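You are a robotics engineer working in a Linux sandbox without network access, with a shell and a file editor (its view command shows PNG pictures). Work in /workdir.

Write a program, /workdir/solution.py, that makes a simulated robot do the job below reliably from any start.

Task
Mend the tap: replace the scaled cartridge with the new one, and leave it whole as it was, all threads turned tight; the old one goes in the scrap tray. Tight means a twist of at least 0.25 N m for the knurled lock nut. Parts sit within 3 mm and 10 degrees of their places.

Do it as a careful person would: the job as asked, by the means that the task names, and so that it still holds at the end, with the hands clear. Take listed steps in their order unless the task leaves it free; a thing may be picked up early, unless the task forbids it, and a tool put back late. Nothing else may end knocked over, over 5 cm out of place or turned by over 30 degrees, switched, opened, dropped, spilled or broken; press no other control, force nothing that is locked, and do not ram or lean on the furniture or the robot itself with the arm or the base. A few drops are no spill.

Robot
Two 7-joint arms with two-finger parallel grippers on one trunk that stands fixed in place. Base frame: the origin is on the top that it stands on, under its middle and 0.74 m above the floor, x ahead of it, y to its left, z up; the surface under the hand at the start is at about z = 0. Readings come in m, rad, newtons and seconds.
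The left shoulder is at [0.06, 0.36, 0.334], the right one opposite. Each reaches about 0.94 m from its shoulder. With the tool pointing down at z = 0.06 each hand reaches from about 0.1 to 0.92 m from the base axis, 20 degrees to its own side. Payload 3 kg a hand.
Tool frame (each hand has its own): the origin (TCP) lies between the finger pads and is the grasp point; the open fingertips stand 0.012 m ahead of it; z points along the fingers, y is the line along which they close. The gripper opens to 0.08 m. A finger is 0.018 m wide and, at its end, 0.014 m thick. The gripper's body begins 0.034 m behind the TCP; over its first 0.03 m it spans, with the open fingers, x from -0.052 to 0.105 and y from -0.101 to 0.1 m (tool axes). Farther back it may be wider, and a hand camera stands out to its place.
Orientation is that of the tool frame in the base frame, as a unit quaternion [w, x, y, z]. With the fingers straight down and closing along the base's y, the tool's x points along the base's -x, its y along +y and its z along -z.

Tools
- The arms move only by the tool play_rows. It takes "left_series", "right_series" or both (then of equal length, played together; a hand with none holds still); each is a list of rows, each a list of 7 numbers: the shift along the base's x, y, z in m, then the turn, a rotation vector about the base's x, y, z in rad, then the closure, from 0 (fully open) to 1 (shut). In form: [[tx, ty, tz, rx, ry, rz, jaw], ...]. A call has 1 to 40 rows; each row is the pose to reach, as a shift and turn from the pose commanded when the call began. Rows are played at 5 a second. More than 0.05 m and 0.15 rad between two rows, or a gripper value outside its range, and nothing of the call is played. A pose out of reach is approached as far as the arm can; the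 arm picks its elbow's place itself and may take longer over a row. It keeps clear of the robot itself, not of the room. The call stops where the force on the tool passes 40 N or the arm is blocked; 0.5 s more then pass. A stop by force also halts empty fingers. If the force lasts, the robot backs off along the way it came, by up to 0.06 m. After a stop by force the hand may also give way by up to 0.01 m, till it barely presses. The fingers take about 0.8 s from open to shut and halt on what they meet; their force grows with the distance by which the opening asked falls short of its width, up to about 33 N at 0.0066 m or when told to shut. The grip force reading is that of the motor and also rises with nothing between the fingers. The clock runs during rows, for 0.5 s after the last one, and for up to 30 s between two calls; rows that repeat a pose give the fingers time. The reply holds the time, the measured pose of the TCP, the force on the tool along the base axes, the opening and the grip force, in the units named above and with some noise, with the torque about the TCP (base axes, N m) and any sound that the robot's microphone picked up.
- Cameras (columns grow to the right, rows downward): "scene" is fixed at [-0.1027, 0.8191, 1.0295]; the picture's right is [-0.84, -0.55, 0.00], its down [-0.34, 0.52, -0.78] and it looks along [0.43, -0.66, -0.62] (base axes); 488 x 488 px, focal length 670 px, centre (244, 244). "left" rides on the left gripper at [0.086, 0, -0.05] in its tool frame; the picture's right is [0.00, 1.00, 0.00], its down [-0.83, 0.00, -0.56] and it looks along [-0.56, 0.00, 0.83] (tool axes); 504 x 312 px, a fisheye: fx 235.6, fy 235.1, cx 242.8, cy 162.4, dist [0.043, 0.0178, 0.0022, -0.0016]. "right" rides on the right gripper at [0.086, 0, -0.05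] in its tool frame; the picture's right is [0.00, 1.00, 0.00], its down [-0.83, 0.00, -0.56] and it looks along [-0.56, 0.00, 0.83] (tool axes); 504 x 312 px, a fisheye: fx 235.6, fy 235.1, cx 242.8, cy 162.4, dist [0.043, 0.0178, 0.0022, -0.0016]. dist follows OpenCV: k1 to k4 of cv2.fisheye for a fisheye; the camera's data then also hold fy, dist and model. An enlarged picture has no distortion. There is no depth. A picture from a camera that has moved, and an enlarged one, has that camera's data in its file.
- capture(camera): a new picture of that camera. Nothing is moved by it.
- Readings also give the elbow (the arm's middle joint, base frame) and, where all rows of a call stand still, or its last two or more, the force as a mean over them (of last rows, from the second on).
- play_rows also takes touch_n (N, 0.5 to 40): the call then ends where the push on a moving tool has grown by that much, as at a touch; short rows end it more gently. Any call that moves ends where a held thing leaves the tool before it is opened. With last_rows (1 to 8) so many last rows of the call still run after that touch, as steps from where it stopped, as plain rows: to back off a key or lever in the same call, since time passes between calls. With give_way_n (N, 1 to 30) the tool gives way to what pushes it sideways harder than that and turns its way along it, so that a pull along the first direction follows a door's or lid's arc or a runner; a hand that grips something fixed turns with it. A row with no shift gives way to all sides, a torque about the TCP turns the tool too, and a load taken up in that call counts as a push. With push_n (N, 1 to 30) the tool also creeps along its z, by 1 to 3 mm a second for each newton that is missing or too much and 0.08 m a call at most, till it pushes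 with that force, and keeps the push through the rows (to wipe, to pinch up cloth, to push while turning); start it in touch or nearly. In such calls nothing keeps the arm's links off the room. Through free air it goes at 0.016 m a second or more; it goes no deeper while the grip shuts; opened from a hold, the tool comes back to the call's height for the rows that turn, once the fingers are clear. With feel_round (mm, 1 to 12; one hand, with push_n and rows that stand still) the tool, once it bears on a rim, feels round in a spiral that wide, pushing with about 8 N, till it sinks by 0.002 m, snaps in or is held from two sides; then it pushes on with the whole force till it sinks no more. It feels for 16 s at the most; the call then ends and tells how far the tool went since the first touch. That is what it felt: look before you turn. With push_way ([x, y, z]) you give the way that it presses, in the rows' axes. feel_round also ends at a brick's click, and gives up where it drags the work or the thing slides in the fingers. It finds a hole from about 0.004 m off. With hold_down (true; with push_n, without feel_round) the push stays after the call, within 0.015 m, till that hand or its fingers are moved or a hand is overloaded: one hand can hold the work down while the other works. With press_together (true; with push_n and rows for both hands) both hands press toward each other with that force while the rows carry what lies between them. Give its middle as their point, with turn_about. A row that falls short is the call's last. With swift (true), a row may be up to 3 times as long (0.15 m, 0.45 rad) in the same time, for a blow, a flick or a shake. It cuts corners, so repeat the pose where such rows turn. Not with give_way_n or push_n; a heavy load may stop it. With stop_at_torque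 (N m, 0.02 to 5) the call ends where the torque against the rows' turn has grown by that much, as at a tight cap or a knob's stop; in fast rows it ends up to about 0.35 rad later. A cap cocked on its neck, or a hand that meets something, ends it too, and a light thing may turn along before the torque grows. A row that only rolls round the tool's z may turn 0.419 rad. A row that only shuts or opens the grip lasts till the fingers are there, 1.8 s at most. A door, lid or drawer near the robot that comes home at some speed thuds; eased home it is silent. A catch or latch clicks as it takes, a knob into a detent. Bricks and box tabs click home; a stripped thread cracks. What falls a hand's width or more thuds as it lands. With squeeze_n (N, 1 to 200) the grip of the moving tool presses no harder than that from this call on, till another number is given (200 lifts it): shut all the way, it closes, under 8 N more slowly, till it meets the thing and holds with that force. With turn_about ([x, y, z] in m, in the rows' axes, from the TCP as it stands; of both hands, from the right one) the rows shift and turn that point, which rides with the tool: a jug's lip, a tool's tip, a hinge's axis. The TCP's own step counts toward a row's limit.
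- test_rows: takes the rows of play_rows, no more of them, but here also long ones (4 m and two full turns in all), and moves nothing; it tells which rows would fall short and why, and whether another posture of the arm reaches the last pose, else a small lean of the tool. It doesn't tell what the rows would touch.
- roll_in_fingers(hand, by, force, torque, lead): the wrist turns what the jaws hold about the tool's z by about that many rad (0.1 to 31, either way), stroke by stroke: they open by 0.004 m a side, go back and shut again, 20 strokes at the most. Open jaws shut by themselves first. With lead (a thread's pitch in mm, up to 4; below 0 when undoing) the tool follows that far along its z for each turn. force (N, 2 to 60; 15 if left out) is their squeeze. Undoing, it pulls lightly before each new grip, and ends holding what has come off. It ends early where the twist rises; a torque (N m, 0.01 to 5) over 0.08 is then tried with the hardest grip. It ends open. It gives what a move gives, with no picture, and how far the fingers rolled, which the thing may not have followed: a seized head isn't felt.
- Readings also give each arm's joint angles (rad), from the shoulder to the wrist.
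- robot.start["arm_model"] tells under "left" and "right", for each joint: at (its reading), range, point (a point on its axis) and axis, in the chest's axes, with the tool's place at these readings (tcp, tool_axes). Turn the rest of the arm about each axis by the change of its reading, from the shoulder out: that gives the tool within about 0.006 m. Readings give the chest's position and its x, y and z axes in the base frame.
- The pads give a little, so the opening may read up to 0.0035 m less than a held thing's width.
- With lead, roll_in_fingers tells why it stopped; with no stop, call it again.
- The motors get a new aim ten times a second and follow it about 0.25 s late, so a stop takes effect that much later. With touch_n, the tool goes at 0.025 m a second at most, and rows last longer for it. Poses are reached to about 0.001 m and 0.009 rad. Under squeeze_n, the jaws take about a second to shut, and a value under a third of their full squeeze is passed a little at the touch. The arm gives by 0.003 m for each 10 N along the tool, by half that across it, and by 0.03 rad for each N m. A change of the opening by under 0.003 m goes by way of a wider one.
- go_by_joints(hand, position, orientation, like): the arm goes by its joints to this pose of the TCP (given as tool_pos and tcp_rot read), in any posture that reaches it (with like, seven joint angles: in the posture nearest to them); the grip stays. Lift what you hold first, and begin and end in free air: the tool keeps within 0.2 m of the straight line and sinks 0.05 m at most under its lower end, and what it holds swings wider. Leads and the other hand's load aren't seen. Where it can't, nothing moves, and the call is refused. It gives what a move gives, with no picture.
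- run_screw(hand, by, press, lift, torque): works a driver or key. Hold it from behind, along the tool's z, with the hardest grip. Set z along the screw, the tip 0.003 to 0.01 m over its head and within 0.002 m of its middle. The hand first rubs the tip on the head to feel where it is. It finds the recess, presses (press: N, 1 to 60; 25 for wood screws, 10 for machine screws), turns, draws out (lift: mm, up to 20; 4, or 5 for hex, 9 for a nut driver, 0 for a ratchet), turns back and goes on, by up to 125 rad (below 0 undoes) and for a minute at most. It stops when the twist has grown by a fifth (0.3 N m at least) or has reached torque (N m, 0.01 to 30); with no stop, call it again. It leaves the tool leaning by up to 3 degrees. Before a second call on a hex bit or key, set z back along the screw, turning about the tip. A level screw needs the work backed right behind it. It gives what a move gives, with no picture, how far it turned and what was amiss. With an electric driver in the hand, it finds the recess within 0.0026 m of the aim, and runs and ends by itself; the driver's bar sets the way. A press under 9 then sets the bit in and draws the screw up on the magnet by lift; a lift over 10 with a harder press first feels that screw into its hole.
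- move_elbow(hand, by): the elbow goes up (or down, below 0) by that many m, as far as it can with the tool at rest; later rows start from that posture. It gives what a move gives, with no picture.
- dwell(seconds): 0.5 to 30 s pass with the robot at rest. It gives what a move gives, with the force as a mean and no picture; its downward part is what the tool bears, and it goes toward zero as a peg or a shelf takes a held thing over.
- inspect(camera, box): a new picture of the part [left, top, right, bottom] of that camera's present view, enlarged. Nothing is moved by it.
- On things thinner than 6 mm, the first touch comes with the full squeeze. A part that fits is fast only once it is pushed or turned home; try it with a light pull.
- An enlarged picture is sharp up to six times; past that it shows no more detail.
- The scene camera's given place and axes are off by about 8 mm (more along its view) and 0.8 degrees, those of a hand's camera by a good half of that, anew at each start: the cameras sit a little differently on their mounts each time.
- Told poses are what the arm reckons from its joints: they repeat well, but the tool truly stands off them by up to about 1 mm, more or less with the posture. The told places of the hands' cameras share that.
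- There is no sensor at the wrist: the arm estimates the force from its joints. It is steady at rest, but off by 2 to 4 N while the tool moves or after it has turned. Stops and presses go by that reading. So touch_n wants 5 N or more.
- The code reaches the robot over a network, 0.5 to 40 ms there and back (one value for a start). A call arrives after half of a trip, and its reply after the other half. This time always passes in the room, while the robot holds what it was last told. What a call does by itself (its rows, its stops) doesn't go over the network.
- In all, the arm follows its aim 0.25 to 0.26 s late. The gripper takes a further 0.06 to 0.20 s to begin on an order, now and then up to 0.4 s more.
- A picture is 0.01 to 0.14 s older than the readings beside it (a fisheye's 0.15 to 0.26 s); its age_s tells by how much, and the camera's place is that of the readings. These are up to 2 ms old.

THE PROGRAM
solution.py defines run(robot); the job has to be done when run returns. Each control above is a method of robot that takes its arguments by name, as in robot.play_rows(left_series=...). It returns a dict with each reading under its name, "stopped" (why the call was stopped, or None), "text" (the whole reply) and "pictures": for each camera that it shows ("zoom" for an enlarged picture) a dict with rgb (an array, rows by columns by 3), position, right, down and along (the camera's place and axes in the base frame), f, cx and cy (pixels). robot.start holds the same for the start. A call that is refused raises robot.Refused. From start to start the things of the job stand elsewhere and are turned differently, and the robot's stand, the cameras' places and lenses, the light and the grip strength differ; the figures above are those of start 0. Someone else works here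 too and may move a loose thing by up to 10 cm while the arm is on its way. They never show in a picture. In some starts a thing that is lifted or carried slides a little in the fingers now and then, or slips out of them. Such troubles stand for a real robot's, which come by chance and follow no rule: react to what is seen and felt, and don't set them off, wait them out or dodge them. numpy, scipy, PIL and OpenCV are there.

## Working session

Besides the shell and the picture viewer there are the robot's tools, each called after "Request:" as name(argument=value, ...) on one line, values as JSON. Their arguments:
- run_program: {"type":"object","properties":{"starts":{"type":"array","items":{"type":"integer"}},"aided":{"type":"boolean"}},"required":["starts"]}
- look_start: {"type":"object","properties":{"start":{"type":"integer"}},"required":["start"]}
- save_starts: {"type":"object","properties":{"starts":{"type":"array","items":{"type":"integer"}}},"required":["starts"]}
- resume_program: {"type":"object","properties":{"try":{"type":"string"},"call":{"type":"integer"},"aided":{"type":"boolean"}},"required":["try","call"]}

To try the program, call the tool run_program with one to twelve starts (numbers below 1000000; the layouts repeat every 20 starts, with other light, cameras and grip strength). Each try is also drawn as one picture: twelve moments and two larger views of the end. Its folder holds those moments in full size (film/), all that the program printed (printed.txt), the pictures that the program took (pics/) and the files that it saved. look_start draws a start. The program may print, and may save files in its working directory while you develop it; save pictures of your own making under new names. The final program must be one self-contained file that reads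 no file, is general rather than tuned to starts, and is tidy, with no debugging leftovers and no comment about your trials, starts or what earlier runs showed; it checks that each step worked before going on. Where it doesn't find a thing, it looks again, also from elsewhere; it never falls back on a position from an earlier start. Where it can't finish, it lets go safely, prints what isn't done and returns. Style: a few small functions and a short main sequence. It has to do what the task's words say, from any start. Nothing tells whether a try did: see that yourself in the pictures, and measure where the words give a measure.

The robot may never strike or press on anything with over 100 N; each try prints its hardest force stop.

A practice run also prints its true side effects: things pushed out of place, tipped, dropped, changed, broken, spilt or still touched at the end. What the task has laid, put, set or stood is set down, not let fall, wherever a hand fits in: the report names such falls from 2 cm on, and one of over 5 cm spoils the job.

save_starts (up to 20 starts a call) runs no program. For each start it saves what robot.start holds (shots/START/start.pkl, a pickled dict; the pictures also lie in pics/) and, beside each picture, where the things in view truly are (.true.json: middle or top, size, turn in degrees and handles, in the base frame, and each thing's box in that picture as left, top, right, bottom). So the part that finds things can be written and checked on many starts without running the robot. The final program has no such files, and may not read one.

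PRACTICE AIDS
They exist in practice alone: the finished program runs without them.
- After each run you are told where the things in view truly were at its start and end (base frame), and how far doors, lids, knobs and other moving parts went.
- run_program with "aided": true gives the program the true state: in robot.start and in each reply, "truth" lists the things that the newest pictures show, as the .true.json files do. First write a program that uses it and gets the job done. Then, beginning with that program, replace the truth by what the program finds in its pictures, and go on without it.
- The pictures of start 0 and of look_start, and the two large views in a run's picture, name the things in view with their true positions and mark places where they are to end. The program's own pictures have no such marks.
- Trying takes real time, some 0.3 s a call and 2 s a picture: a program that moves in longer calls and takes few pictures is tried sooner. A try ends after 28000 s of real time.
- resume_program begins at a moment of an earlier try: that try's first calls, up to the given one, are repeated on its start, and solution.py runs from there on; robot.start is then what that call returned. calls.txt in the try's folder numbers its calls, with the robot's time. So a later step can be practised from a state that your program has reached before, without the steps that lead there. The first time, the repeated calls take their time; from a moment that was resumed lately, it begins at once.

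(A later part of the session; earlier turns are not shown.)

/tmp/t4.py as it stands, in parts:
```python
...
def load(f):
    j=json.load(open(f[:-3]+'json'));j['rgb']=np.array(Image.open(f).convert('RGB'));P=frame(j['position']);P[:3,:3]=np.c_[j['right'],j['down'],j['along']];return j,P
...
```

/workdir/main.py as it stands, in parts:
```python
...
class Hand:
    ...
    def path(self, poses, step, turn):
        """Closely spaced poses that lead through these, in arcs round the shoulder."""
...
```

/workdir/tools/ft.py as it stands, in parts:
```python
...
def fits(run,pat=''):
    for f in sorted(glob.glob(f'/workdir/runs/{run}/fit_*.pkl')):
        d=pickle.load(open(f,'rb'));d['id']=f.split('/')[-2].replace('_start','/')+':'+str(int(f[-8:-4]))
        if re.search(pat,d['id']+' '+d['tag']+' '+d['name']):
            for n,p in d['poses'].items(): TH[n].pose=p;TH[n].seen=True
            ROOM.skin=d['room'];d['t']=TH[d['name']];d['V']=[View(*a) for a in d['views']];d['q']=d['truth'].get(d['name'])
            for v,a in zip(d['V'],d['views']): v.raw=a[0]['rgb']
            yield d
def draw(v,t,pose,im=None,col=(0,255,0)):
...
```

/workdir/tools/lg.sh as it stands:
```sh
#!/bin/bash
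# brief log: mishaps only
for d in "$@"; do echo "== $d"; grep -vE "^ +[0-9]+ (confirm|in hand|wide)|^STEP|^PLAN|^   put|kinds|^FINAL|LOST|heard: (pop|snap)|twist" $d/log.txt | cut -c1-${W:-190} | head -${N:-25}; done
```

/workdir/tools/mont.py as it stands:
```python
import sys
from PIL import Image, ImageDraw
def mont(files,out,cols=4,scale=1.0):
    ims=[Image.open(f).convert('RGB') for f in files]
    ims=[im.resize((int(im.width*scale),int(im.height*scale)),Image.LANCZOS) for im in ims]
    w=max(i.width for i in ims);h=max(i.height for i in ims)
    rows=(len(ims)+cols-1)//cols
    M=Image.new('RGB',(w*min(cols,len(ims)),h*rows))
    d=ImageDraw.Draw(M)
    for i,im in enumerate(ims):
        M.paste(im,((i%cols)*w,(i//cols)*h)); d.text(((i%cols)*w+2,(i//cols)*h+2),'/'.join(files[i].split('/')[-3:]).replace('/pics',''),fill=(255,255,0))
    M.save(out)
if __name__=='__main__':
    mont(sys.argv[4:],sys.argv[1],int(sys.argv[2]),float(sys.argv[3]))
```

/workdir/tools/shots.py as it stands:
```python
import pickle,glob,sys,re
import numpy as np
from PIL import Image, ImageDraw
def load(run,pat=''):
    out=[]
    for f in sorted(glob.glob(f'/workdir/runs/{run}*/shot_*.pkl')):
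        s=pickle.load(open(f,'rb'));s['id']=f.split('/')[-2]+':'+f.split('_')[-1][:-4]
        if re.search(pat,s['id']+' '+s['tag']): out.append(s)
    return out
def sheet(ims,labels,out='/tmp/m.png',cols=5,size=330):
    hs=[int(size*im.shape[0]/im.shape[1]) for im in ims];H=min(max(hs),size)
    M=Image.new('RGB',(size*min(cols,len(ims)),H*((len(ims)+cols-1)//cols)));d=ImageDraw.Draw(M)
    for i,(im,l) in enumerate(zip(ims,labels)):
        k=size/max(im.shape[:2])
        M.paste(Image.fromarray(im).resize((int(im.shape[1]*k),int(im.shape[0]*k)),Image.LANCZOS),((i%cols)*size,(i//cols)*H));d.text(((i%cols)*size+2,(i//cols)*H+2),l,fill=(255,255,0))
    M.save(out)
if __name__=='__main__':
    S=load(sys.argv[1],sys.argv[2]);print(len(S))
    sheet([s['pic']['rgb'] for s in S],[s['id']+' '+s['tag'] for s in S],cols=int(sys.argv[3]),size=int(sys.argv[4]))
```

```bash
cd /workdir && sed -i 's/|twist"/|twist|\\[.hardest"/' tools/lg.sh; echo 35; grep -A12 "STEP put_on new" runs/026_start35/log.txt | grep -v "confirm [thkds]" | head -14 | cut -c1-200; echo 32;  grep -A16 "STEP take_off heat" runs/026_start32/log.txt | grep -v "confirm [tnkds]"| head -18 | cut -c1-200; echo 31; grep -A18 "STEP scrap" runs/026_start31/log.txt | grep -v "hardest" | grep -v "confirm [tnkdh]" | head -12 | cut -c1-200; tools/lg.sh runs/026_start31 | tail -8; tools/lg.sh runs/026_start{24,26,36,38}
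```

```text
35
STEP put_on new cartridge 342 475.1
  349 confirm new cartridge 0.34 shift [ 0.9 -0.4  0. ] yaw -0.7 tilt 0.0 | err [ 1.   0.  -0.7] yaw -2 tilt 0
PLAN new cartridge Hold(height=45, back=3, width=20, square=False) [array([ 0.23 , -0.123,  0.048, -1.638,  0.349,  0.   ]), array([ 0.324, -0.1  ,  0.114, -2.879,  0.349,  0.   ])]
  365 confirm new cartridge 0.22 shift [-0.5  0.6  0. ] yaw 3.0 tilt 0.0 | err [ 0.6  0.6 -0.7] yaw 1 tilt 0
new cartridge: the hand met something on the way down
STEP put_on new cartridge 369 503.0
   kinds [0.4  0.1  0.34]  397 examine new cartridge 0.40 shift [ 0.1 -0.  -0. ] yaw -1.1 tilt 0.0 | err [ 0.7  0.6 -0.7] yaw 0 tilt 0
new cartridge: there is no way to grip it
STEP put_on new cartridge 397 529.5
   kinds [0.43 0.08 0.36]  425 examine new cartridge 0.43 shift [-0.  -0.1 -0. ] yaw 0.2 tilt 0.0 | err [ 0.7  0.5 -0.7] yaw 0 tilt 0
new cartridge: there is no way to grip it
STEP put_on new cartridge 425 583.8
   kinds [0.42 0.1  0.35]  453 examine new cartridge 0.42 shift [ 0.2  0.1 -0. ] yaw -0.8 tilt 0.0 | err [ 0.8  0.6 -0.7] yaw -1 tilt 0
new cartridge: there is no way to grip it
32
STEP take_off heat limit ring 153 232.4
PLAN heat limit ring Hold(height=4.5, back=9.2, width=30.3, square=False) [array([ 0.275,  0.05 ,  0.124, -0.789,  0.   ,  0.   ]), array([ 0.26 , -0.12 ,  0.014, -0.789,  0.   ,  0.   ])]
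  168 confirm heat limit ring 0.44 shift [-0.   0.3  0. ] yaw 0.0 tilt 0.0 | err [-0.4 -0.2  0.4] yaw -0 tilt 0
  180 in hand heat limit ring 0.43 shift [ 0.  -0.2 -1.5] yaw 0.5 tilt 1.3 | err [-0.3 -0.9 -0.7] yaw 0 tilt 0
   put heat limit ring [0.  0.1 5. ] [ 0.  -0.7  0.8]
   put heat limit ring [ 0.2 -0.2  5. ] [1.1 0.5 1.1]
   put heat limit ring [ 0.2 -0.1  5. ] [-0.3 -0.7  0. ]
heat limit ring: it did not go all the way down
STEP take_off heat limit ring 186 275.1
  192 in hand heat limit ring 0.43 shift [-0.  -0.1 -1.4] yaw 0.9 tilt 1.2 | err [-0.2 -0.6 -0.2] yaw 1 tilt 0
   put heat limit ring [0.2 0.4 5. ] [ 0.3  1.5 -0.6]
   put heat limit ring [0.  0.1 5. ] [-0.7 -0.3  1.2]
   put heat limit ring [ 0.1 -0.3  4.9] [ 0.  -0.5  0.1]
heat limit ring: it did not go all the way down
STEP take_off heat limit ring 198 286.3
  204 in hand heat limit ring 0.43 shift [-0.  -0.2 -1.5] yaw 0.3 tilt 1.4 | err [-0.4 -1.1 -0.6] yaw 0 tilt 0
   put heat limit ring [ 0.5 -0.2  5. ] [-0.8  1.4  0.4]
   put heat limit ring [ 0.7 -0.3  5. ] [0.6 1.  0.3]
31
STEP scrap scaled cartridge 346 498.5
  349 confirm scrap tray 0.36 shift [ 0.5  0.1 -0. ] yaw 0.0 tilt 0.0 | err [ 2.2  0.2 -0.2] yaw 0 tilt 0
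  361 confirm stem adapter 0.51 shift [ 0.1 -0.   0. ] yaw -0.3 tilt 0.0 | err [ 1.5 -0.1 -0.1] yaw -1 tilt 0
scaled cartridge: stopped in row 10 (right hand): the force on the tool passed its limit at 40 N (the readings are from after the stop); the commanded pose is now the measured one
STEP scrap scaled cartridge 364 516.1
  368 confirm scrap tray 0.35 shift [-0.1  0.1  0. ] yaw 0.2 tilt 0.0 | err [ 2.1  0.3 -0.2] yaw 0 tilt 0
  378 confirm stem adapter 0.48 shift [ 0.1 -0.2  0. ] yaw 0.3 tilt 0.0 | err [ 1.6 -0.3 -0.1] yaw -0 tilt 0
--
STEP scrap scaled cartridge 390 557.6
  394 confirm scrap tray 0.41 shift [-0.8 -0.   0. ] yaw 0.1 tilt 0.0 | err [ 1.3  0.2 -0.2] yaw 0 tilt 0
  404 confirm stem adapter 0.48 shift [0.1 0.7 0. ] yaw 1.0 tilt 0.0 | err [ 1.6  0.3 -0.1] yaw 1 tilt 0
--
   !! 442 ['the right wrist leant on something, up to 59 N', 'hardest press of base, trunk or arm so far: 46 N', 'stopped in row 12 (right hand): the arm was blocked (hand on something outsi
scaled cartridge: stopped in row 12 (right hand): the arm was blocked (hand on something outside); the commanded pose is now the measured one
   !! 443 ['the right wrist leant on something, up to 11 N', 'hardest press of base, trunk or arm so far: 46 N']
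   !! 444 ['the right wrist leant on something, up to 46 N', 'hardest press of base, trunk or arm so far: 46 N', 'stopped in row 2 (right hand): the arm was blocked; the commanded pose is no
scaled cartridge: stopped in row 2 (right hand): the arm was blocked; the commanded pose is now the measured one
   !! 461 ['right hand out of reach, approached as far as the arm can: row 4 (row 4: joint 1 at its end (1 is at the shoulder); short by 0.026 m and 0.052 rad)', 'hardest press of base, trun
   !! 473 ['right hand out of reach, approached as far as the arm can: row 3 (row 3: joint 1 at its end (1 is at the shoulder); short by 0.005 m and 0.0 rad)', 'hardest press of base, trunk 
   !! 482 ['the right wrist leant on something, up to 39 N', 'hardest press of base, trunk or arm so far: 46 N', 'stopped in row 13 (right hand): the arm was blocked (hand on something outsi
== runs/026_start24
CAL [ 0.375   0.1    -0.0001  0.0002 -0.0063 -0.0009  0.001  -0.0086 -0.0153 -0.0032] [0.07 0.31 0.4  0.33 0.38 0.12 0.1  0.09 0.11 0.13]
   ~~ 81 138.0 tap lever in hand [25.7  0.1  3.   0.3  3. ] -> [25.7 -0.3  2.8 -0.1  0. ] at [0.252, 0.26, 0.021]
thrust ring: the fingers did not close on it
   ~~ 335 491.2 thrust ring in hand [ -0.8  -0.9  10.8 -87.7   1. ] -> [-1.2 -1.2 10.8 20.4 91. ] at [0.281, 0.184, 0.031]
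   ~~ 335 491.2 scaled cartridge in hand [ -0.9   0.1   9.4 -84.7   1. ] -> [-1.3 -0.2  9.4  8.4 91. ] at [0.28, 0.185, 0.032]
   ~~ 340 494.8 thrust ring in hand [-1.5 -0.7 10.8 21.4 91. ] -> [-1.1 -1.1 10.6 34.5 91. ] at [0.281, 0.184, 0.022]
   ~~ 341 496.9 thrust ring in hand [-1.1 -1.1 10.6 34.5 91. ] -> [-1.1 -0.6 10.7 12.  91. ] at [0.281, 0.184, 0.015]
   ~~ 341 496.9 scaled cartridge in hand [-1.8 -0.1  9.9 15.5 91. ] -> [-1.8  0.4 10.   9.  91. ] at [0.28, 0.185, 0.015]
   ** 343 499.6 thrust ring MOVED [0.28, 0.184, 0.015] 0.0 -> [0.272, 0.184, 0.015] 179.0 tilt 90
   ** 343 499.6 scaled cartridge MOVED [0.278, 0.184, 0.015] 179.0 -> [0.27, 0.185, 0.014] 179.0 tilt 90
thrust ring: it did not stay where it was put
scaled cartridge: it is not where it was
scaled cartridge: the scaled cartridge was not found
scaled cartridge: the scaled cartridge was not found
scaled cartridge: the scaled cartridge was not found
scaled cartridge: the scaled cartridge was not found
   !! 1121 ['right hand out of reach, approached as far as the arm can: row 2 (row 2: the arm would meet the other arm; short by 0.008 m and 0.0 rad)']
scaled cartridge: the scaled cartridge was not found
Stopped: gave up on the scaled cartridge. Not done: scrap scaled cartridge, put_on new cartridge, put_on thrust ring, put_on knurled lock nut, tighten knurled lock nut, put_on heat limit rin
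TIME 2555 {'play_rows': (418, 884), 'dwell': (355, 242), 'inspect': (348, 355), 'test_rows': (8, 19)}
== runs/026_start26
CAL [ 0.3251  0.2001  0.0004  0.0016  0.0001 -0.0021 -0.0055  0.0071 -0.0029 -0.0017] [0.11 0.12 0.11 0.27 0.2  0.3  0.21 0.11 0.1  0.14]
   ~~ 81 140.7 tap lever in hand [25.8  0.1  3.   0.1  3. ] -> [26.  -0.1  2.5  0.1  0. ] at [0.174, 0.081, 0.021]
new cartridge: it is not where it was
new cartridge: it is not where it was
new cartridge: it is not where it was
new cartridge: it is not where it was
new cartridge: it is not where it was
   !! 689 ['fingers rolled: 3.002', 'strokes: 3']
TIME 1423 {'play_rows': (402, 661), 'dwell': (212, 163), 'inspect': (207, 225), 'test_rows': (19, 52), 'roll_in_fingers': (4, 54)}
== runs/026_start36
CAL [ 0.325   0.2502  0.0001 -0.0006 -0.0041 -0.002   0.0032  0.0025  0.0054 -0.0012] [0.1  0.09 0.31 0.1  0.17 0.07 0.21 0.04 0.2  0.13]
   ~~ 81 140.1 tap lever in hand [25.7 -0.2  2.9 -0.2  3. ] -> [25.8  0.   2.5  0.2  0. ] at [0.374, 0.001, 0.021]
   !! 140 ['heard: thud', 'stopped in row 14 (right hand): the held thing left the tool; the commanded pose is now the measured one']
dome cover: stopped in row 14 (right hand): the held thing left the tool; the commanded pose is now the measured one
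   ~~ 349 490.6 scaled cartridge in hand [ 2.5 -0.6 32.4  1.1  0. ] -> [ 1.1 -0.2 37.8  0.1  0. ] at [0.324, 0.25, 0.132]
TIME 1104 {'play_rows': (366, 622), 'dwell': (153, 125), 'inspect': (152, 172), 'test_rows': (17, 17), 'roll_in_fingers': (2, 26)}
== runs/026_start38
CAL [ 0.3747  0.2001  0.0006 -0.     -0.0001  0.0057 -0.0037 -0.0045  0.005  -0.0041] [0.05 0.29 0.18 0.17 0.21 0.11 0.16 0.08 0.14 0.19]
   ~~ 80 139.3 tap lever in hand [26.4  0.3  2.6  0.2  3. ] -> [25.7  0.3  3.5  0.6  1. ] at [0.173, 0.081, 0.021]
TIME 1098 {'play_rows': (359, 619), 'dwell': (147, 119), 'inspect': (147, 172), 'test_rows': (17, 19), 'roll_in_fingers': (2, 25)}
```

```bash
cd /workdir && echo 24; grep -A22 "STEP take_off thrust" runs/026_start24/log.txt | grep -v "confirm \(ta\|[nkdsh]\)" | head -10 | cut -c1-230; echo 26; grep -A70 "STEP put_on new" runs/026_start26/log.txt | grep -v "confirm [thkds]" | grep -v STEP| head -32 | cut -c1-200; cat > tools/show.py <<'E'
"show.py run regex: saved fits drawn on their first view"
import sys;sys.path.insert(0,'/workdir/tools')
from ft import *
ims=[];lab=[]
for a in sys.argv[1:]:
    run,pat=a.split('=')
    for d in fits(run,pat):
        for v in d['V']: ims.append(draw(v,d['t'],d['pose']));lab.append(d['id']+' '+d['tag']+' %.2f'%d['score'])
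sheet(ims,lab,cols=4 if len(ims)<=12 else 6,size=380 if len(ims)<=12 else 260)
E
python3 tools/show.py '026_start24=:3[0-3]\d .*thrust' '026_start35=:365' '026_start26=:3[5-9]\d confirm new'
```

```text
24
STEP take_off thrust ring 268 396.9
PLAN thrust ring Hold(height=4, back=9.5, width=29.2, square=False) [array([ 0.375,  0.093,  0.108,  1.571, -0.873,  0.   ]), array([ 0.28 ,  0.19 ,  0.022,  1.571,  0.698, -0.   ])]
  287 confirm thrust ring 0.29 shift [-0.1  1.1  0. ] yaw 0.0 tilt 0.0 | err [-0.1  1.   0. ] yaw 0 tilt 0
thrust ring: the fingers did not close on it
STEP take_off thrust ring 295 430.1
   kinds [0.34 0.13 0.33]  322 examine thrust ring 0.34 shift [ 0.3 -1.4  0. ] yaw 0.0 tilt 0.0 | err [ 0.1 -0.4  0. ] yaw 0 tilt 0
PLAN thrust ring Hold(height=4, back=9.5, width=29.2, square=False) [array([ 0.375,  0.092,  0.108,  1.571, -0.873,  0.   ]), array([ 0.28 ,  0.19 ,  0.022,  1.571,  0.698, -0.   ])]
  326 confirm thrust ring 0.29 shift [0.3 0.7 0. ] yaw 0.0 tilt 0.0 | err [0.4 0.3 0. ] yaw 0 tilt 0
   ~~ 335 491.2 thrust ring in hand [ -0.8  -0.9  10.8 -87.7   1. ] -> [-1.2 -1.2 10.8 20.4 91. ] at [0.281, 0.184, 0.031]
   ~~ 335 491.2 scaled cartridge in hand [ -0.9   0.1   9.4 -84.7   1. ] -> [-1.3 -0.2  9.4  8.4 91. ] at [0.28, 0.185, 0.032]
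26
  356 confirm new cartridge 0.43 shift [ 0.2 -0.5  0. ] yaw -0.2 tilt 0.0 | err [ 0.9 -0.5 -0.7] yaw -2 tilt 0
PLAN new cartridge Hold(height=45, back=3, width=20, square=False) [array([ 0.084,  0.039,  0.048,  1.111,  0.524, -0.   ]), array([0.327, 0.2  , 0.114, 0.002, 0.524, 0.   ])]
  372 confirm new cartridge 0.20 shift [-0.4  0.3  0. ] yaw 1.1 tilt 0.0 | err [ 0.5 -0.2 -0.7] yaw -1 tilt 0
new cartridge: it is not where it was
   kinds [0.54 0.14 0.45]  400 examine new cartridge 0.54 shift [-0.2  0.2 -0. ] yaw 0.6 tilt 0.0 | err [ 0.7 -0.3 -0.7] yaw -2 tilt 0
PLAN new cartridge Hold(height=45, back=3, width=20, square=False) [array([ 0.084,  0.039,  0.048,  1.122,  0.524, -0.   ]), array([0.327, 0.2  , 0.114, 0.002, 0.524, 0.   ])]
  404 confirm new cartridge 0.19 shift [-0.  -0.1  0. ] yaw -0.5 tilt 0.0 | err [ 0.7 -0.4 -0.7] yaw -2 tilt 0
new cartridge: it is not where it was
   kinds [0.52 0.14 0.44]  432 examine new cartridge 0.52 shift [-0.1 -0.  -0. ] yaw 0.0 tilt 0.0 | err [ 0.7 -0.3 -0.7] yaw -2 tilt 0
PLAN new cartridge Hold(height=45, back=3, width=20, square=False) [array([0.084, 0.039, 0.048, 1.122, 0.524, 0.   ]), array([0.327, 0.2  , 0.114, 0.002, 0.524, 0.   ])]
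  436 confirm new cartridge 0.19 shift [-0.1 -0.1  0. ] yaw -0.3 tilt 0.0 | err [ 0.6 -0.4 -0.7] yaw -2 tilt 0
new cartridge: it is not where it was
   kinds [0.54 0.13 0.45]  464 examine new cartridge 0.54 shift [-0.1  0.1  0. ] yaw 0.0 tilt 0.0 | err [ 0.5 -0.2 -0.7] yaw -2 tilt 0
PLAN new cartridge Hold(height=45, back=3, width=20, square=False) [array([ 0.084,  0.039,  0.048,  1.123,  0.524, -0.   ]), array([0.327, 0.2  , 0.114, 0.002, 0.524, 0.   ])]
  468 confirm new cartridge 0.18 shift [ 0.2 -0.   0. ] yaw 2.0 tilt 0.0 | err [ 0.7 -0.3 -0.7] yaw 0 tilt 0
new cartridge: it is not where it was
   kinds [0.51 0.12 0.43]  496 examine new cartridge 0.51 shift [ 0.1 -0.   0. ] yaw -0.3 tilt 0.0 | err [ 0.7 -0.2 -0.7] yaw -2 tilt 0
PLAN new cartridge Hold(height=45, back=3, width=20, square=False) [array([ 0.084,  0.039,  0.048,  1.117,  0.524, -0.   ]), array([0.327, 0.2  , 0.114, 0.002, 0.524, 0.   ])]
  500 confirm new cartridge 0.19 shift [-0.  -0.2 -0. ] yaw 2.6 tilt 0.0 | err [ 0.7 -0.5 -0.7] yaw 1 tilt 0
new cartridge: it is not where it was
   kinds [0.53 0.15 0.45]  528 examine new cartridge 0.53 shift [ 0.2 -0.2 -0. ] yaw 1.3 tilt 0.0 | err [ 0.9 -0.5 -0.7] yaw -1 tilt 0
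PLAN new cartridge Hold(height=45, back=3, width=20, square=False) [array([0.084, 0.039, 0.048, 1.138, 0.524, 0.   ]), array([0.327, 0.2  , 0.114, 0.002, 0.524, 0.   ])]
  532 confirm new cartridge 0.21 shift [-0.2  0.3  0. ] yaw -0.2 tilt 0.0 | err [ 0.7 -0.2 -0.7] yaw -1 tilt 0
  545 in hand new cartridge 0.37 shift [-0.3 -0.2 -1.9] yaw 0.4 tilt 0.5 | err [ 0.9  0.4 -0.9] yaw -1 tilt 0
   put new cartridge [0.6 0.5 1.1] [-1.2 -1.5 -0.5]
  552 confirm new cartridge 0.37 shift [0.2 0.7 0. ] yaw 0.2 tilt 0.0 | err [-0.1  0.7 -0.7] yaw -1 tilt 0
PLAN thrust ring Hold(height=4, back=9.5, width=29.2, square=False) [array([0.4  , 0.022, 0.013, 0.002, 0.   , 0.   ]), array([0.325, 0.2  , 0.112, 0.002, 0.   , 0.   ])]
  585 in hand thrust ring 0.34 shift [ 1.3  0.1 -0.3] yaw -0.1 tilt 1.3 | err [ 1.  -0.2 -0.5] yaw 0 tilt 0
   put thrust ring [ 0.6  0.7 -0.1] [2.  1.  2.1]
PLAN knurled lock nut Hold(height=26, back=5, width=43.3, square=False) [array([ 0.441, -0.06 ,  0.031,  0.002,  0.   ,  0.   ]), array([0.325, 0.2  , 0.112, 0.002, 0.   , 0.   ])]
  619 in hand knurled lock nut 0.47 shift [-0.5  0.1  0.9] yaw 0.3 tilt 0.3 | err [0.4 0.1 0.7] yaw 0 tilt 0
   put knurled lock nut [ 0.1  0.1 -0.1] [0.5 0.5 0.3]
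```

View /tmp/m.png

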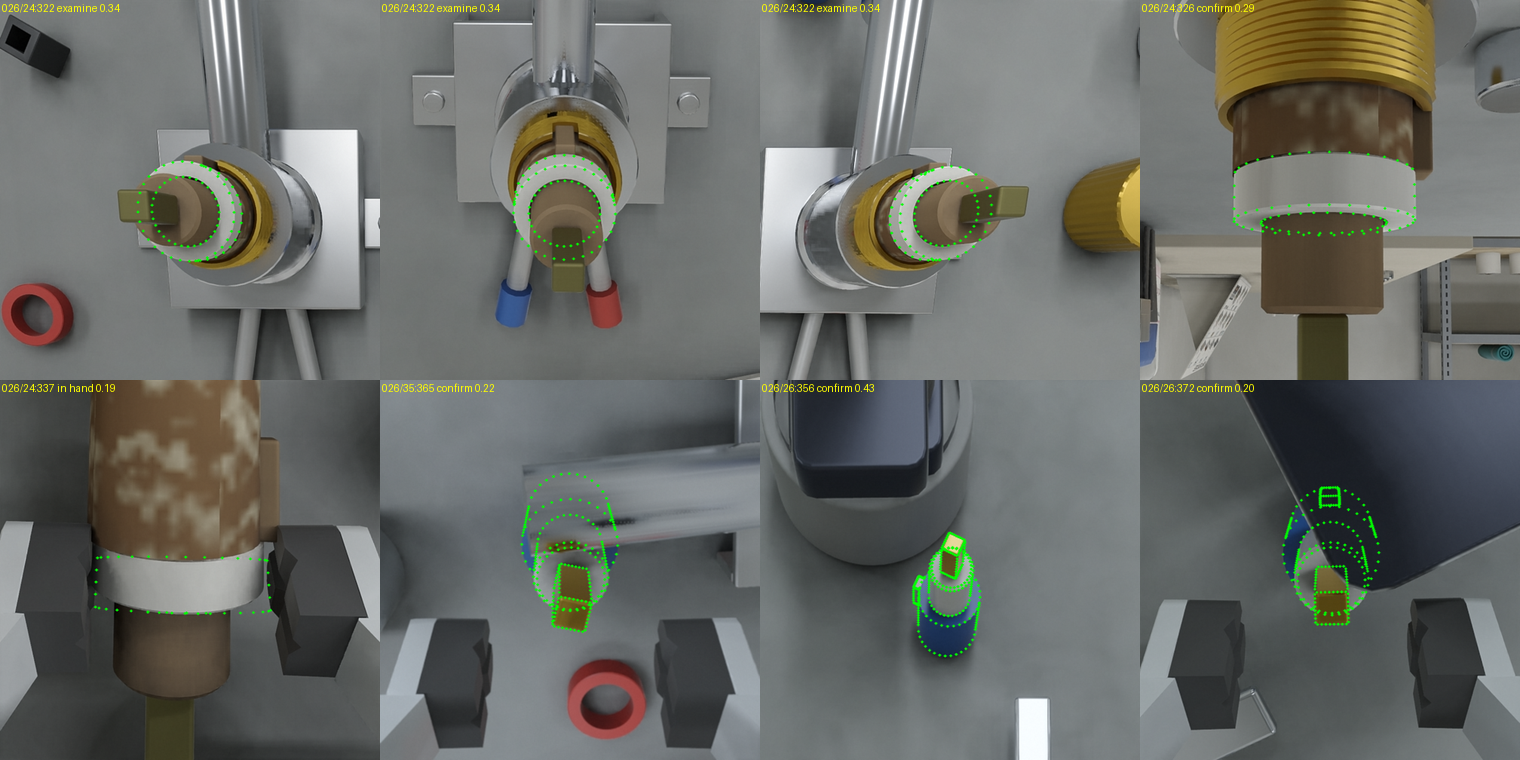

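```bash
cd /workdir && grep -A140 "STEP scrap" runs/026_start31/log.txt | grep -E "PLAN|STEP" | cut -c1-220 | head -4; grep PLAN runs/026_start31/log.txt | head -6 | sed 's/Hold(.*) \[/[/' | cut -c1-200; python3 - <<'E'
import pickle,glob,numpy as np
np.set_printoptions(suppress=True,precision=2,linewidth=200)
last=None
for f in sorted(glob.glob('/workdir/runs/026_start31/fit_*.pkl')):
    r=pickle.load(open(f,'rb'))['read']
    if r['right_tool_pos']!=last and (last is None or np.linalg.norm(np.subtract(last,r['right_tool_pos']))>.1): print(f[-8:-4],np.array(r['right_tool_pos']),np.array(r['right_joint angles']),np.array(r['right_elbow']))
    last=r['right_tool_pos']
print(r['left_elbow'],r['left_joint angles'])
E
python3 tools/mont.py /tmp/m.png 3 0.9 runs/026_start31/pics/032_zoom.png $(ls runs/026_start31/film/* | sed -n '7p;9p;10p;11p;12p')
```

```text
STEP scrap scaled cartridge 346 498.5
STEP scrap scaled cartridge 364 516.1
STEP scrap scaled cartridge 390 557.6
STEP scrap scaled cartridge 416 598.9
PLAN tap lever [array([0.275, 0.051, 0.143, 0.005, 0.   , 0.   ]), array([0.24 , 0.24 , 0.014, 0.005, 0.   , 0.   ])]
PLAN stem adapter [array([0.275, 0.051, 0.14 , 0.005, 0.   , 0.   ]), array([0.22 , 0.16 , 0.019, 1.052, 0.   , 0.   ])]
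PLAN dome cover [array([0.275, 0.051, 0.11 , 0.005, 0.   , 0.   ]), array([0.14 , 0.14 , 0.036, 0.005, 0.   , 0.   ])]
PLAN heat limit ring [array([0.275, 0.051, 0.124, 0.005, 0.   , 0.   ]), array([ 0.2  ,  0.12 ,  0.014, -1.042,  0.   ,  0.   ])]
PLAN knurled lock nut [array([0.275, 0.051, 0.112, 0.005, 0.   , 0.   ]), array([ 0.46 , -0.28 ,  0.031,  0.005,  0.   ,  0.   ])]
PLAN knurled lock nut [array([0.276, 0.051, 0.112, 0.005, 0.   , 0.   ]), array([ 0.46 , -0.28 ,  0.031,  0.005,  0.   ,  0.   ])]
0055 [ 0.26 -0.08  0.17] [ 0.46 -0.2   0.39  2.71  0.46  0.95  0.5 ] [ 0.06 -0.33  0.66]
0064 [ 0.36 -0.17  0.15] [ 0.26 -0.04  0.23  2.61  0.24  0.94  0.31] [ 0.12 -0.32  0.65]
0068 [0.27 0.05 0.19] [ 0.5  -0.03  0.59  2.5   0.03  0.66  1.06] [ 0.09 -0.29  0.65]
0080 [0.24 0.24 0.03] [ 0.87  0.76  0.41  1.87 -0.5   0.61  1.6 ] [ 0.21 -0.13  0.51]
0091 [0.24 0.24 0.25] [ 0.64  0.4   0.7   1.84 -0.22  1.01  1.41] [ 0.17 -0.21  0.6 ]
0099 [0.27 0.05 0.19] [ 0.4  -0.03  0.69  2.51  0.03  0.65  1.06] [ 0.09 -0.29  0.65]
0111 [0.22 0.16 0.04] [ 0.71  0.61  0.51  2.18 -0.64  0.5   0.67] [ 0.22 -0.17  0.55]
0122 [0.34 0.08 0.33] [0.25 0.21 0.64 1.86 0.33 1.51 0.81] [ 0.17 -0.28  0.63]
0132 [0.28 0.05 0.16] [ 0.22  0.08  0.86  2.52 -0.1   0.56  1.15] [ 0.12 -0.28  0.64]
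0144 [0.14 0.14 0.05] [ 0.72  0.53  0.62  2.31 -0.67  0.48  1.87] [ 0.19 -0.18  0.57]
0155 [0.14 0.14 0.24] [ 0.53  0.01  0.89  2.33 -0.02  0.81  1.42] [ 0.08 -0.28  0.65]
0167 [0.27 0.05 0.17] [ 0.38  0.02  0.7   2.52 -0.02  0.61  1.1 ] [ 0.1  -0.28  0.65]
0179 [0.2  0.12 0.03] [ 2.03  0.61 -0.64  2.3   0.84  0.48  1.74] [ 0.   -0.13  0.55]
0190 [0.34 0.1  0.33] [ 1.87  0.48 -1.21  1.76  0.77  1.77  0.52] [ 0.08 -0.17  0.6 ]
0203 [0.28 0.05 0.16] [ 2.61  0.79 -1.49  2.44  1.04  0.96  0.38] [-0.1  -0.17  0.55]
0265 [0.34 0.1  0.33] [ 1.79  0.39 -1.08  1.78  0.69  1.7   0.56] [ 0.1  -0.19  0.61]
0284 [ 0.35 -0.04  0.2 ] [ 2.1   0.17 -1.38  2.36  0.47  1.12  0.41] [ 0.09 -0.26  0.64]
0288 [0.28 0.05 0.16] [ 2.54  0.36 -1.41  2.48  0.59  0.69  0.66] [ 0.   -0.22  0.62]
0300 [ 0.46 -0.28  0.05] [ 2.48 -0.39 -2.46  2.61 -0.84  0.33  0.79] [ 0.23 -0.43  0.6 ]
0310 [0.34 0.04 0.33] [ 1.74  0.16 -0.99  1.94  0.51  1.6   0.6 ] [ 0.11 -0.26  0.64]
0326 [0.27 0.05 0.16] [ 1.82  0.06 -0.72  2.52  0.09  0.57  1.02] [ 0.09 -0.27  0.64]
0338 [ 0.54 -0.32  0.03] [ 2.36 -0.63 -2.41  2.35 -0.98  0.49  0.76] [ 0.27 -0.49  0.55]
0349 [ 0.34 -0.    0.33] [ 1.84  0.   -1.11  2.06  0.38  1.55  0.63] [ 0.12 -0.3   0.65]
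0389 [ 0.35 -0.04  0.2 ] [ 2.02  0.08 -1.29  2.37  0.38  1.1   0.49] [ 0.11 -0.28  0.65]
0394 [0.34 0.04 0.33] [ 2.65 -0.35 -1.74  1.98  0.13  1.46  0.93] [ 0.21 -0.35  0.63]
0415 [ 0.35 -0.04  0.2 ] [ 2.35 -0.87 -1.57  2.35 -0.59  1.19  1.25] [ 0.29 -0.47  0.54]
0420 [0.34 0.04 0.33] [ 2.61 -0.85 -1.51  1.97 -0.29  1.5   1.29] [ 0.3  -0.41  0.55]
0441 [ 0.35 -0.04  0.2 ] [ 2.36 -0.96 -1.55  2.34 -0.68  1.24  1.31] [ 0.3  -0.48  0.52]
0448 [0.34 0.04 0.33] [ 2.62 -0.94 -1.49  1.96 -0.36  1.52  1.36] [ 0.32 -0.41  0.53]
0469 [ 0.35 -0.04  0.2 ] [ 2.36 -0.88 -1.57  2.35 -0.61  1.2   1.27] [ 0.29 -0.47  0.53]
0472 [0.4  0.05 0.33] [ 2.71 -0.89 -1.61  1.78 -0.34  1.59  1.24] [ 0.32 -0.39  0.53]
0481 [ 0.35 -0.04  0.16] [ 2.42 -0.99 -1.67  2.35 -0.76  1.17  1.33] [ 0.32 -0.47  0.5 ]
[-0.0739, 0.3599, 0.6322] [-0.248, -0.648, -0.414, 2.4, -0.248, 1.353, -0.536]
```

View /tmp/m.png

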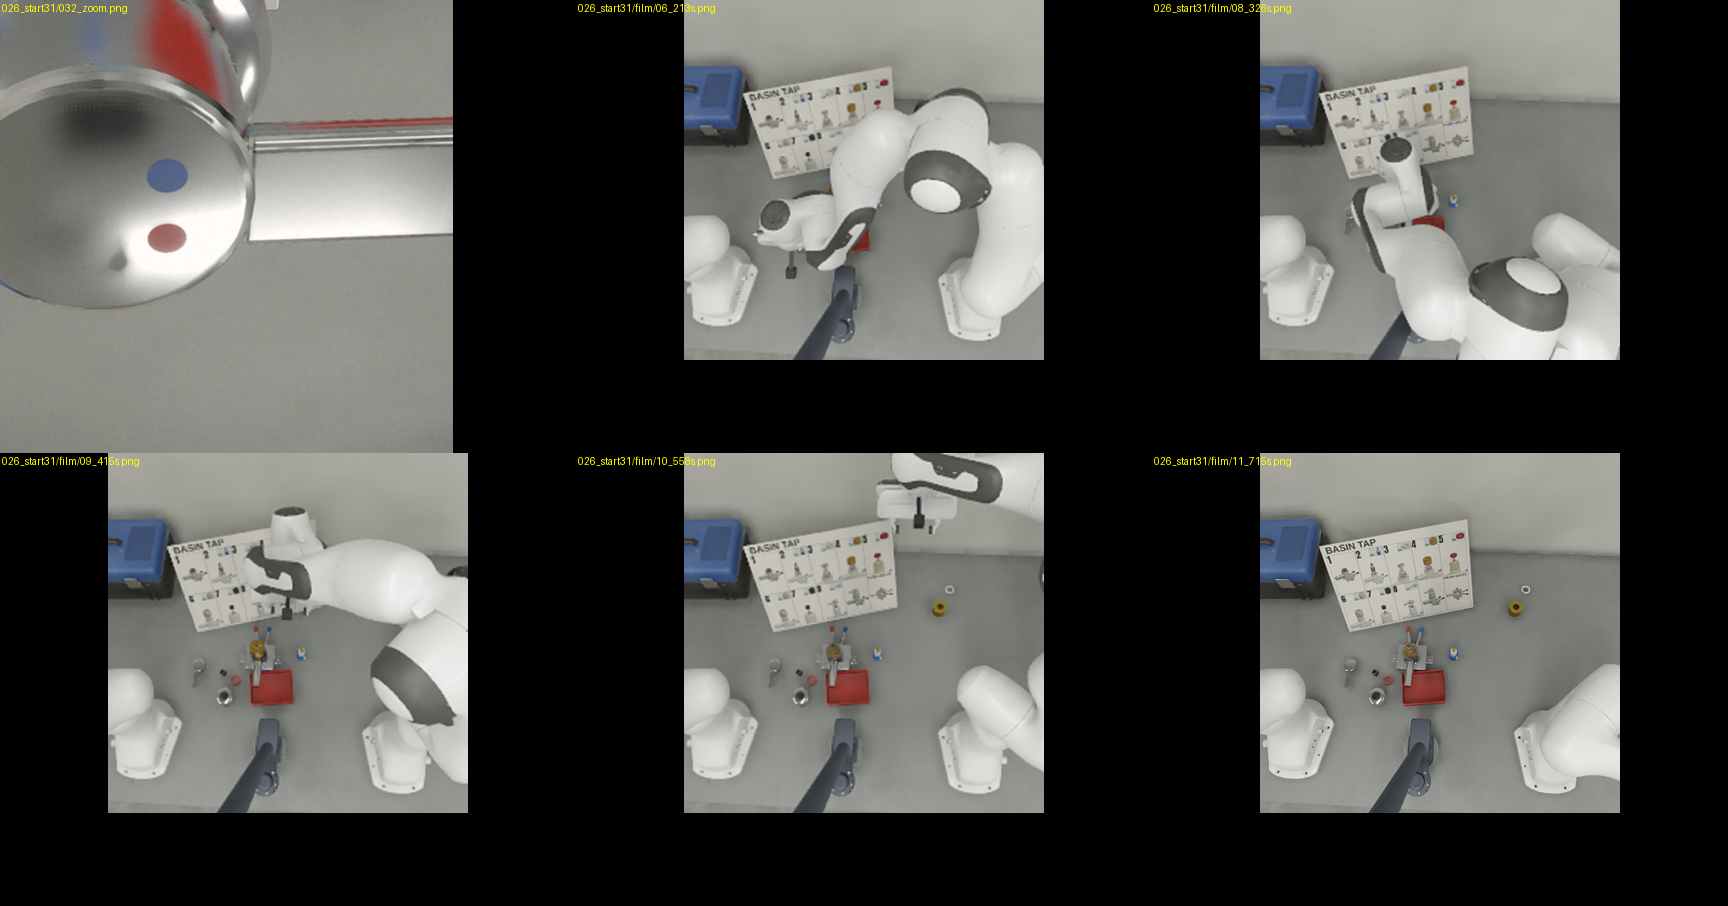

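```bash
cd /workdir && python3 - <<'E'
import pickle,glob,numpy as np
np.set_printoptions(suppress=True,precision=1,linewidth=250)
for run in sorted(glob.glob('/workdir/runs/026_start*')):
    J=[]
    for f in sorted(glob.glob(run+'/fit_*.pkl')):
        d=pickle.load(open(f,'rb'));r=d['read'];s='left' if abs(r['left_tool_pos'][1])<.55 else 'right'
        if np.linalg.norm((r[s+'_tool_pos']-d['poses']['tap'][:3,3])[:2])<.01: J.append(r[s+'_joint angles'][2])
    print(run[-2:],s,np.array(J))
E
grep -h "   put" runs/026_start{26,36,38}/log.txt | sed 's/   put//' | awk '{$1=$1};1' | cut -d']' -f1 | paste - - - - | cut -c1-200; grep -h twist runs/026_start{26,36,38}/log.txt | grep -v '!!' | paste - - - -
```

```text
24 right [0.4 0.5 0.6 0.6 0.5 1.3 0.6 0.2 1.1 0.8]
25 right [ 0.2  0.1  0.2  0.1 -0.1  0.8  0.4]
26 right [0.3 0.3 0.2 0.2 0.1 0.9 0.2 0.2 0.3 0.2 0.2 0.3 0.3 0.3 0.3 0.3 0.8 0.6 0.6 0.8 0.8 0.6 0.6 0.8 0.8]
31 right [ 0.6  0.7  0.9  0.7 -1.5 -0.7 -0.9 -1.4 -0.7]
32 left [0.9 1.2 0.3 0.4]
35 left [0.4 0.5 0.5 0.6 0.5 0.4 0.6 0.5 0.6]
36 right [0.3 0.3 0.2 0.2 0.1 0.9 0.2 0.3 0.3 0.1 0.1 0.1 0.1 0.1 0.1 0.1 0.7 0.6 0.6 0.5 0.5 0.7 0.6 0.7 0.7]
38 right [0.3 0.3 0.4 0.3 0.2 1.  0.3 0.2 0.2 0.5 0.5 0.3 0.3 0.5 0.5 0.5 1.  0.6 0.6 0.7 0.7 0.6 0.6 0.7 0.7]
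tap lever [ 0.2 -1.2 -0.5	stem adapter [ 0.2 -0.1 1.4	dome cover [ 0.2 0.4 -0.6	heat limit ring [0.2 0.7 0. 
knurled lock nut [0.7 0.3 0.7	thrust ring [ 0.5 0.6 -0.2	scaled cartridge [0.8 0.8 0.1	new cartridge [0.6 0.5 1.1
thrust ring [ 0.6 0.7 -0.1	knurled lock nut [ 0.1 0.1 -0.1	heat limit ring [ 0.1 0.3 -0.1	dome cover [ 0.2 -0.3 0.1
stem adapter [1.3 0.4 0.2	tap lever [-0.5 0.6 0.3	tap lever [-0.5 0.1 -0.5	stem adapter [-0.5 0.5 -0. 
heat limit ring [-0.2 0.2 -0. 	knurled lock nut [-0.2 0.3 0.5	thrust ring [ 0.3 0.5 -0.5	scaled cartridge [0.4 0.8 0.1
new cartridge [-0.2 0.4 -0.1	thrust ring [0.1 0.3 0. 	knurled lock nut [ 0.3 -0.1 -0.2	heat limit ring [ 0.5 0.7 -0.1
dome cover [ 1. -0.1 -0.1	stem adapter [-0.2 0.8 -0.2	tap lever [ 0.6 -0.3 0.4	tap lever [ 0.5 0.2 -0.4
stem adapter [-0. 0.4 -0.3	dome cover [-0.6 0. 0. 	heat limit ring [0.1 0.4 0.2	knurled lock nut [-0.1 -0.1 0.6
thrust ring [ 0.7 -0.4 1.2	scaled cartridge [-0.4 0.8 -0.2	new cartridge [-0.1 0.1 -1.1	thrust ring [ 0.1 0.9 -0.1
knurled lock nut [ 0.3 -0.2 -0.4	heat limit ring [-0. 0.6 -0.1	dome cover [-0.6 -0.5 -0.1	stem adapter [-0. 0.4 -0.1
tap lever [1.1 0. 0.5			
   twist ([0.325, 0.2, 0.093], -9.0, 0)	   twist ([0.325, 0.2, 0.093], -15.0, 0)	   twist ([0.325, 0.2, 0.093], -15.0, 0)	   twist ([0.325, 0.2, 0.093], -15.0, 0)
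   twist ([0.325, 0.25, 0.093], -13.0, 0)	   twist ([0.325, 0.25, 0.093], -14.0, 0)	   twist ([0.375, 0.2, 0.093], -11.0, 0)	   twist ([0.375, 0.2, 0.093], -13.0, 0)
```

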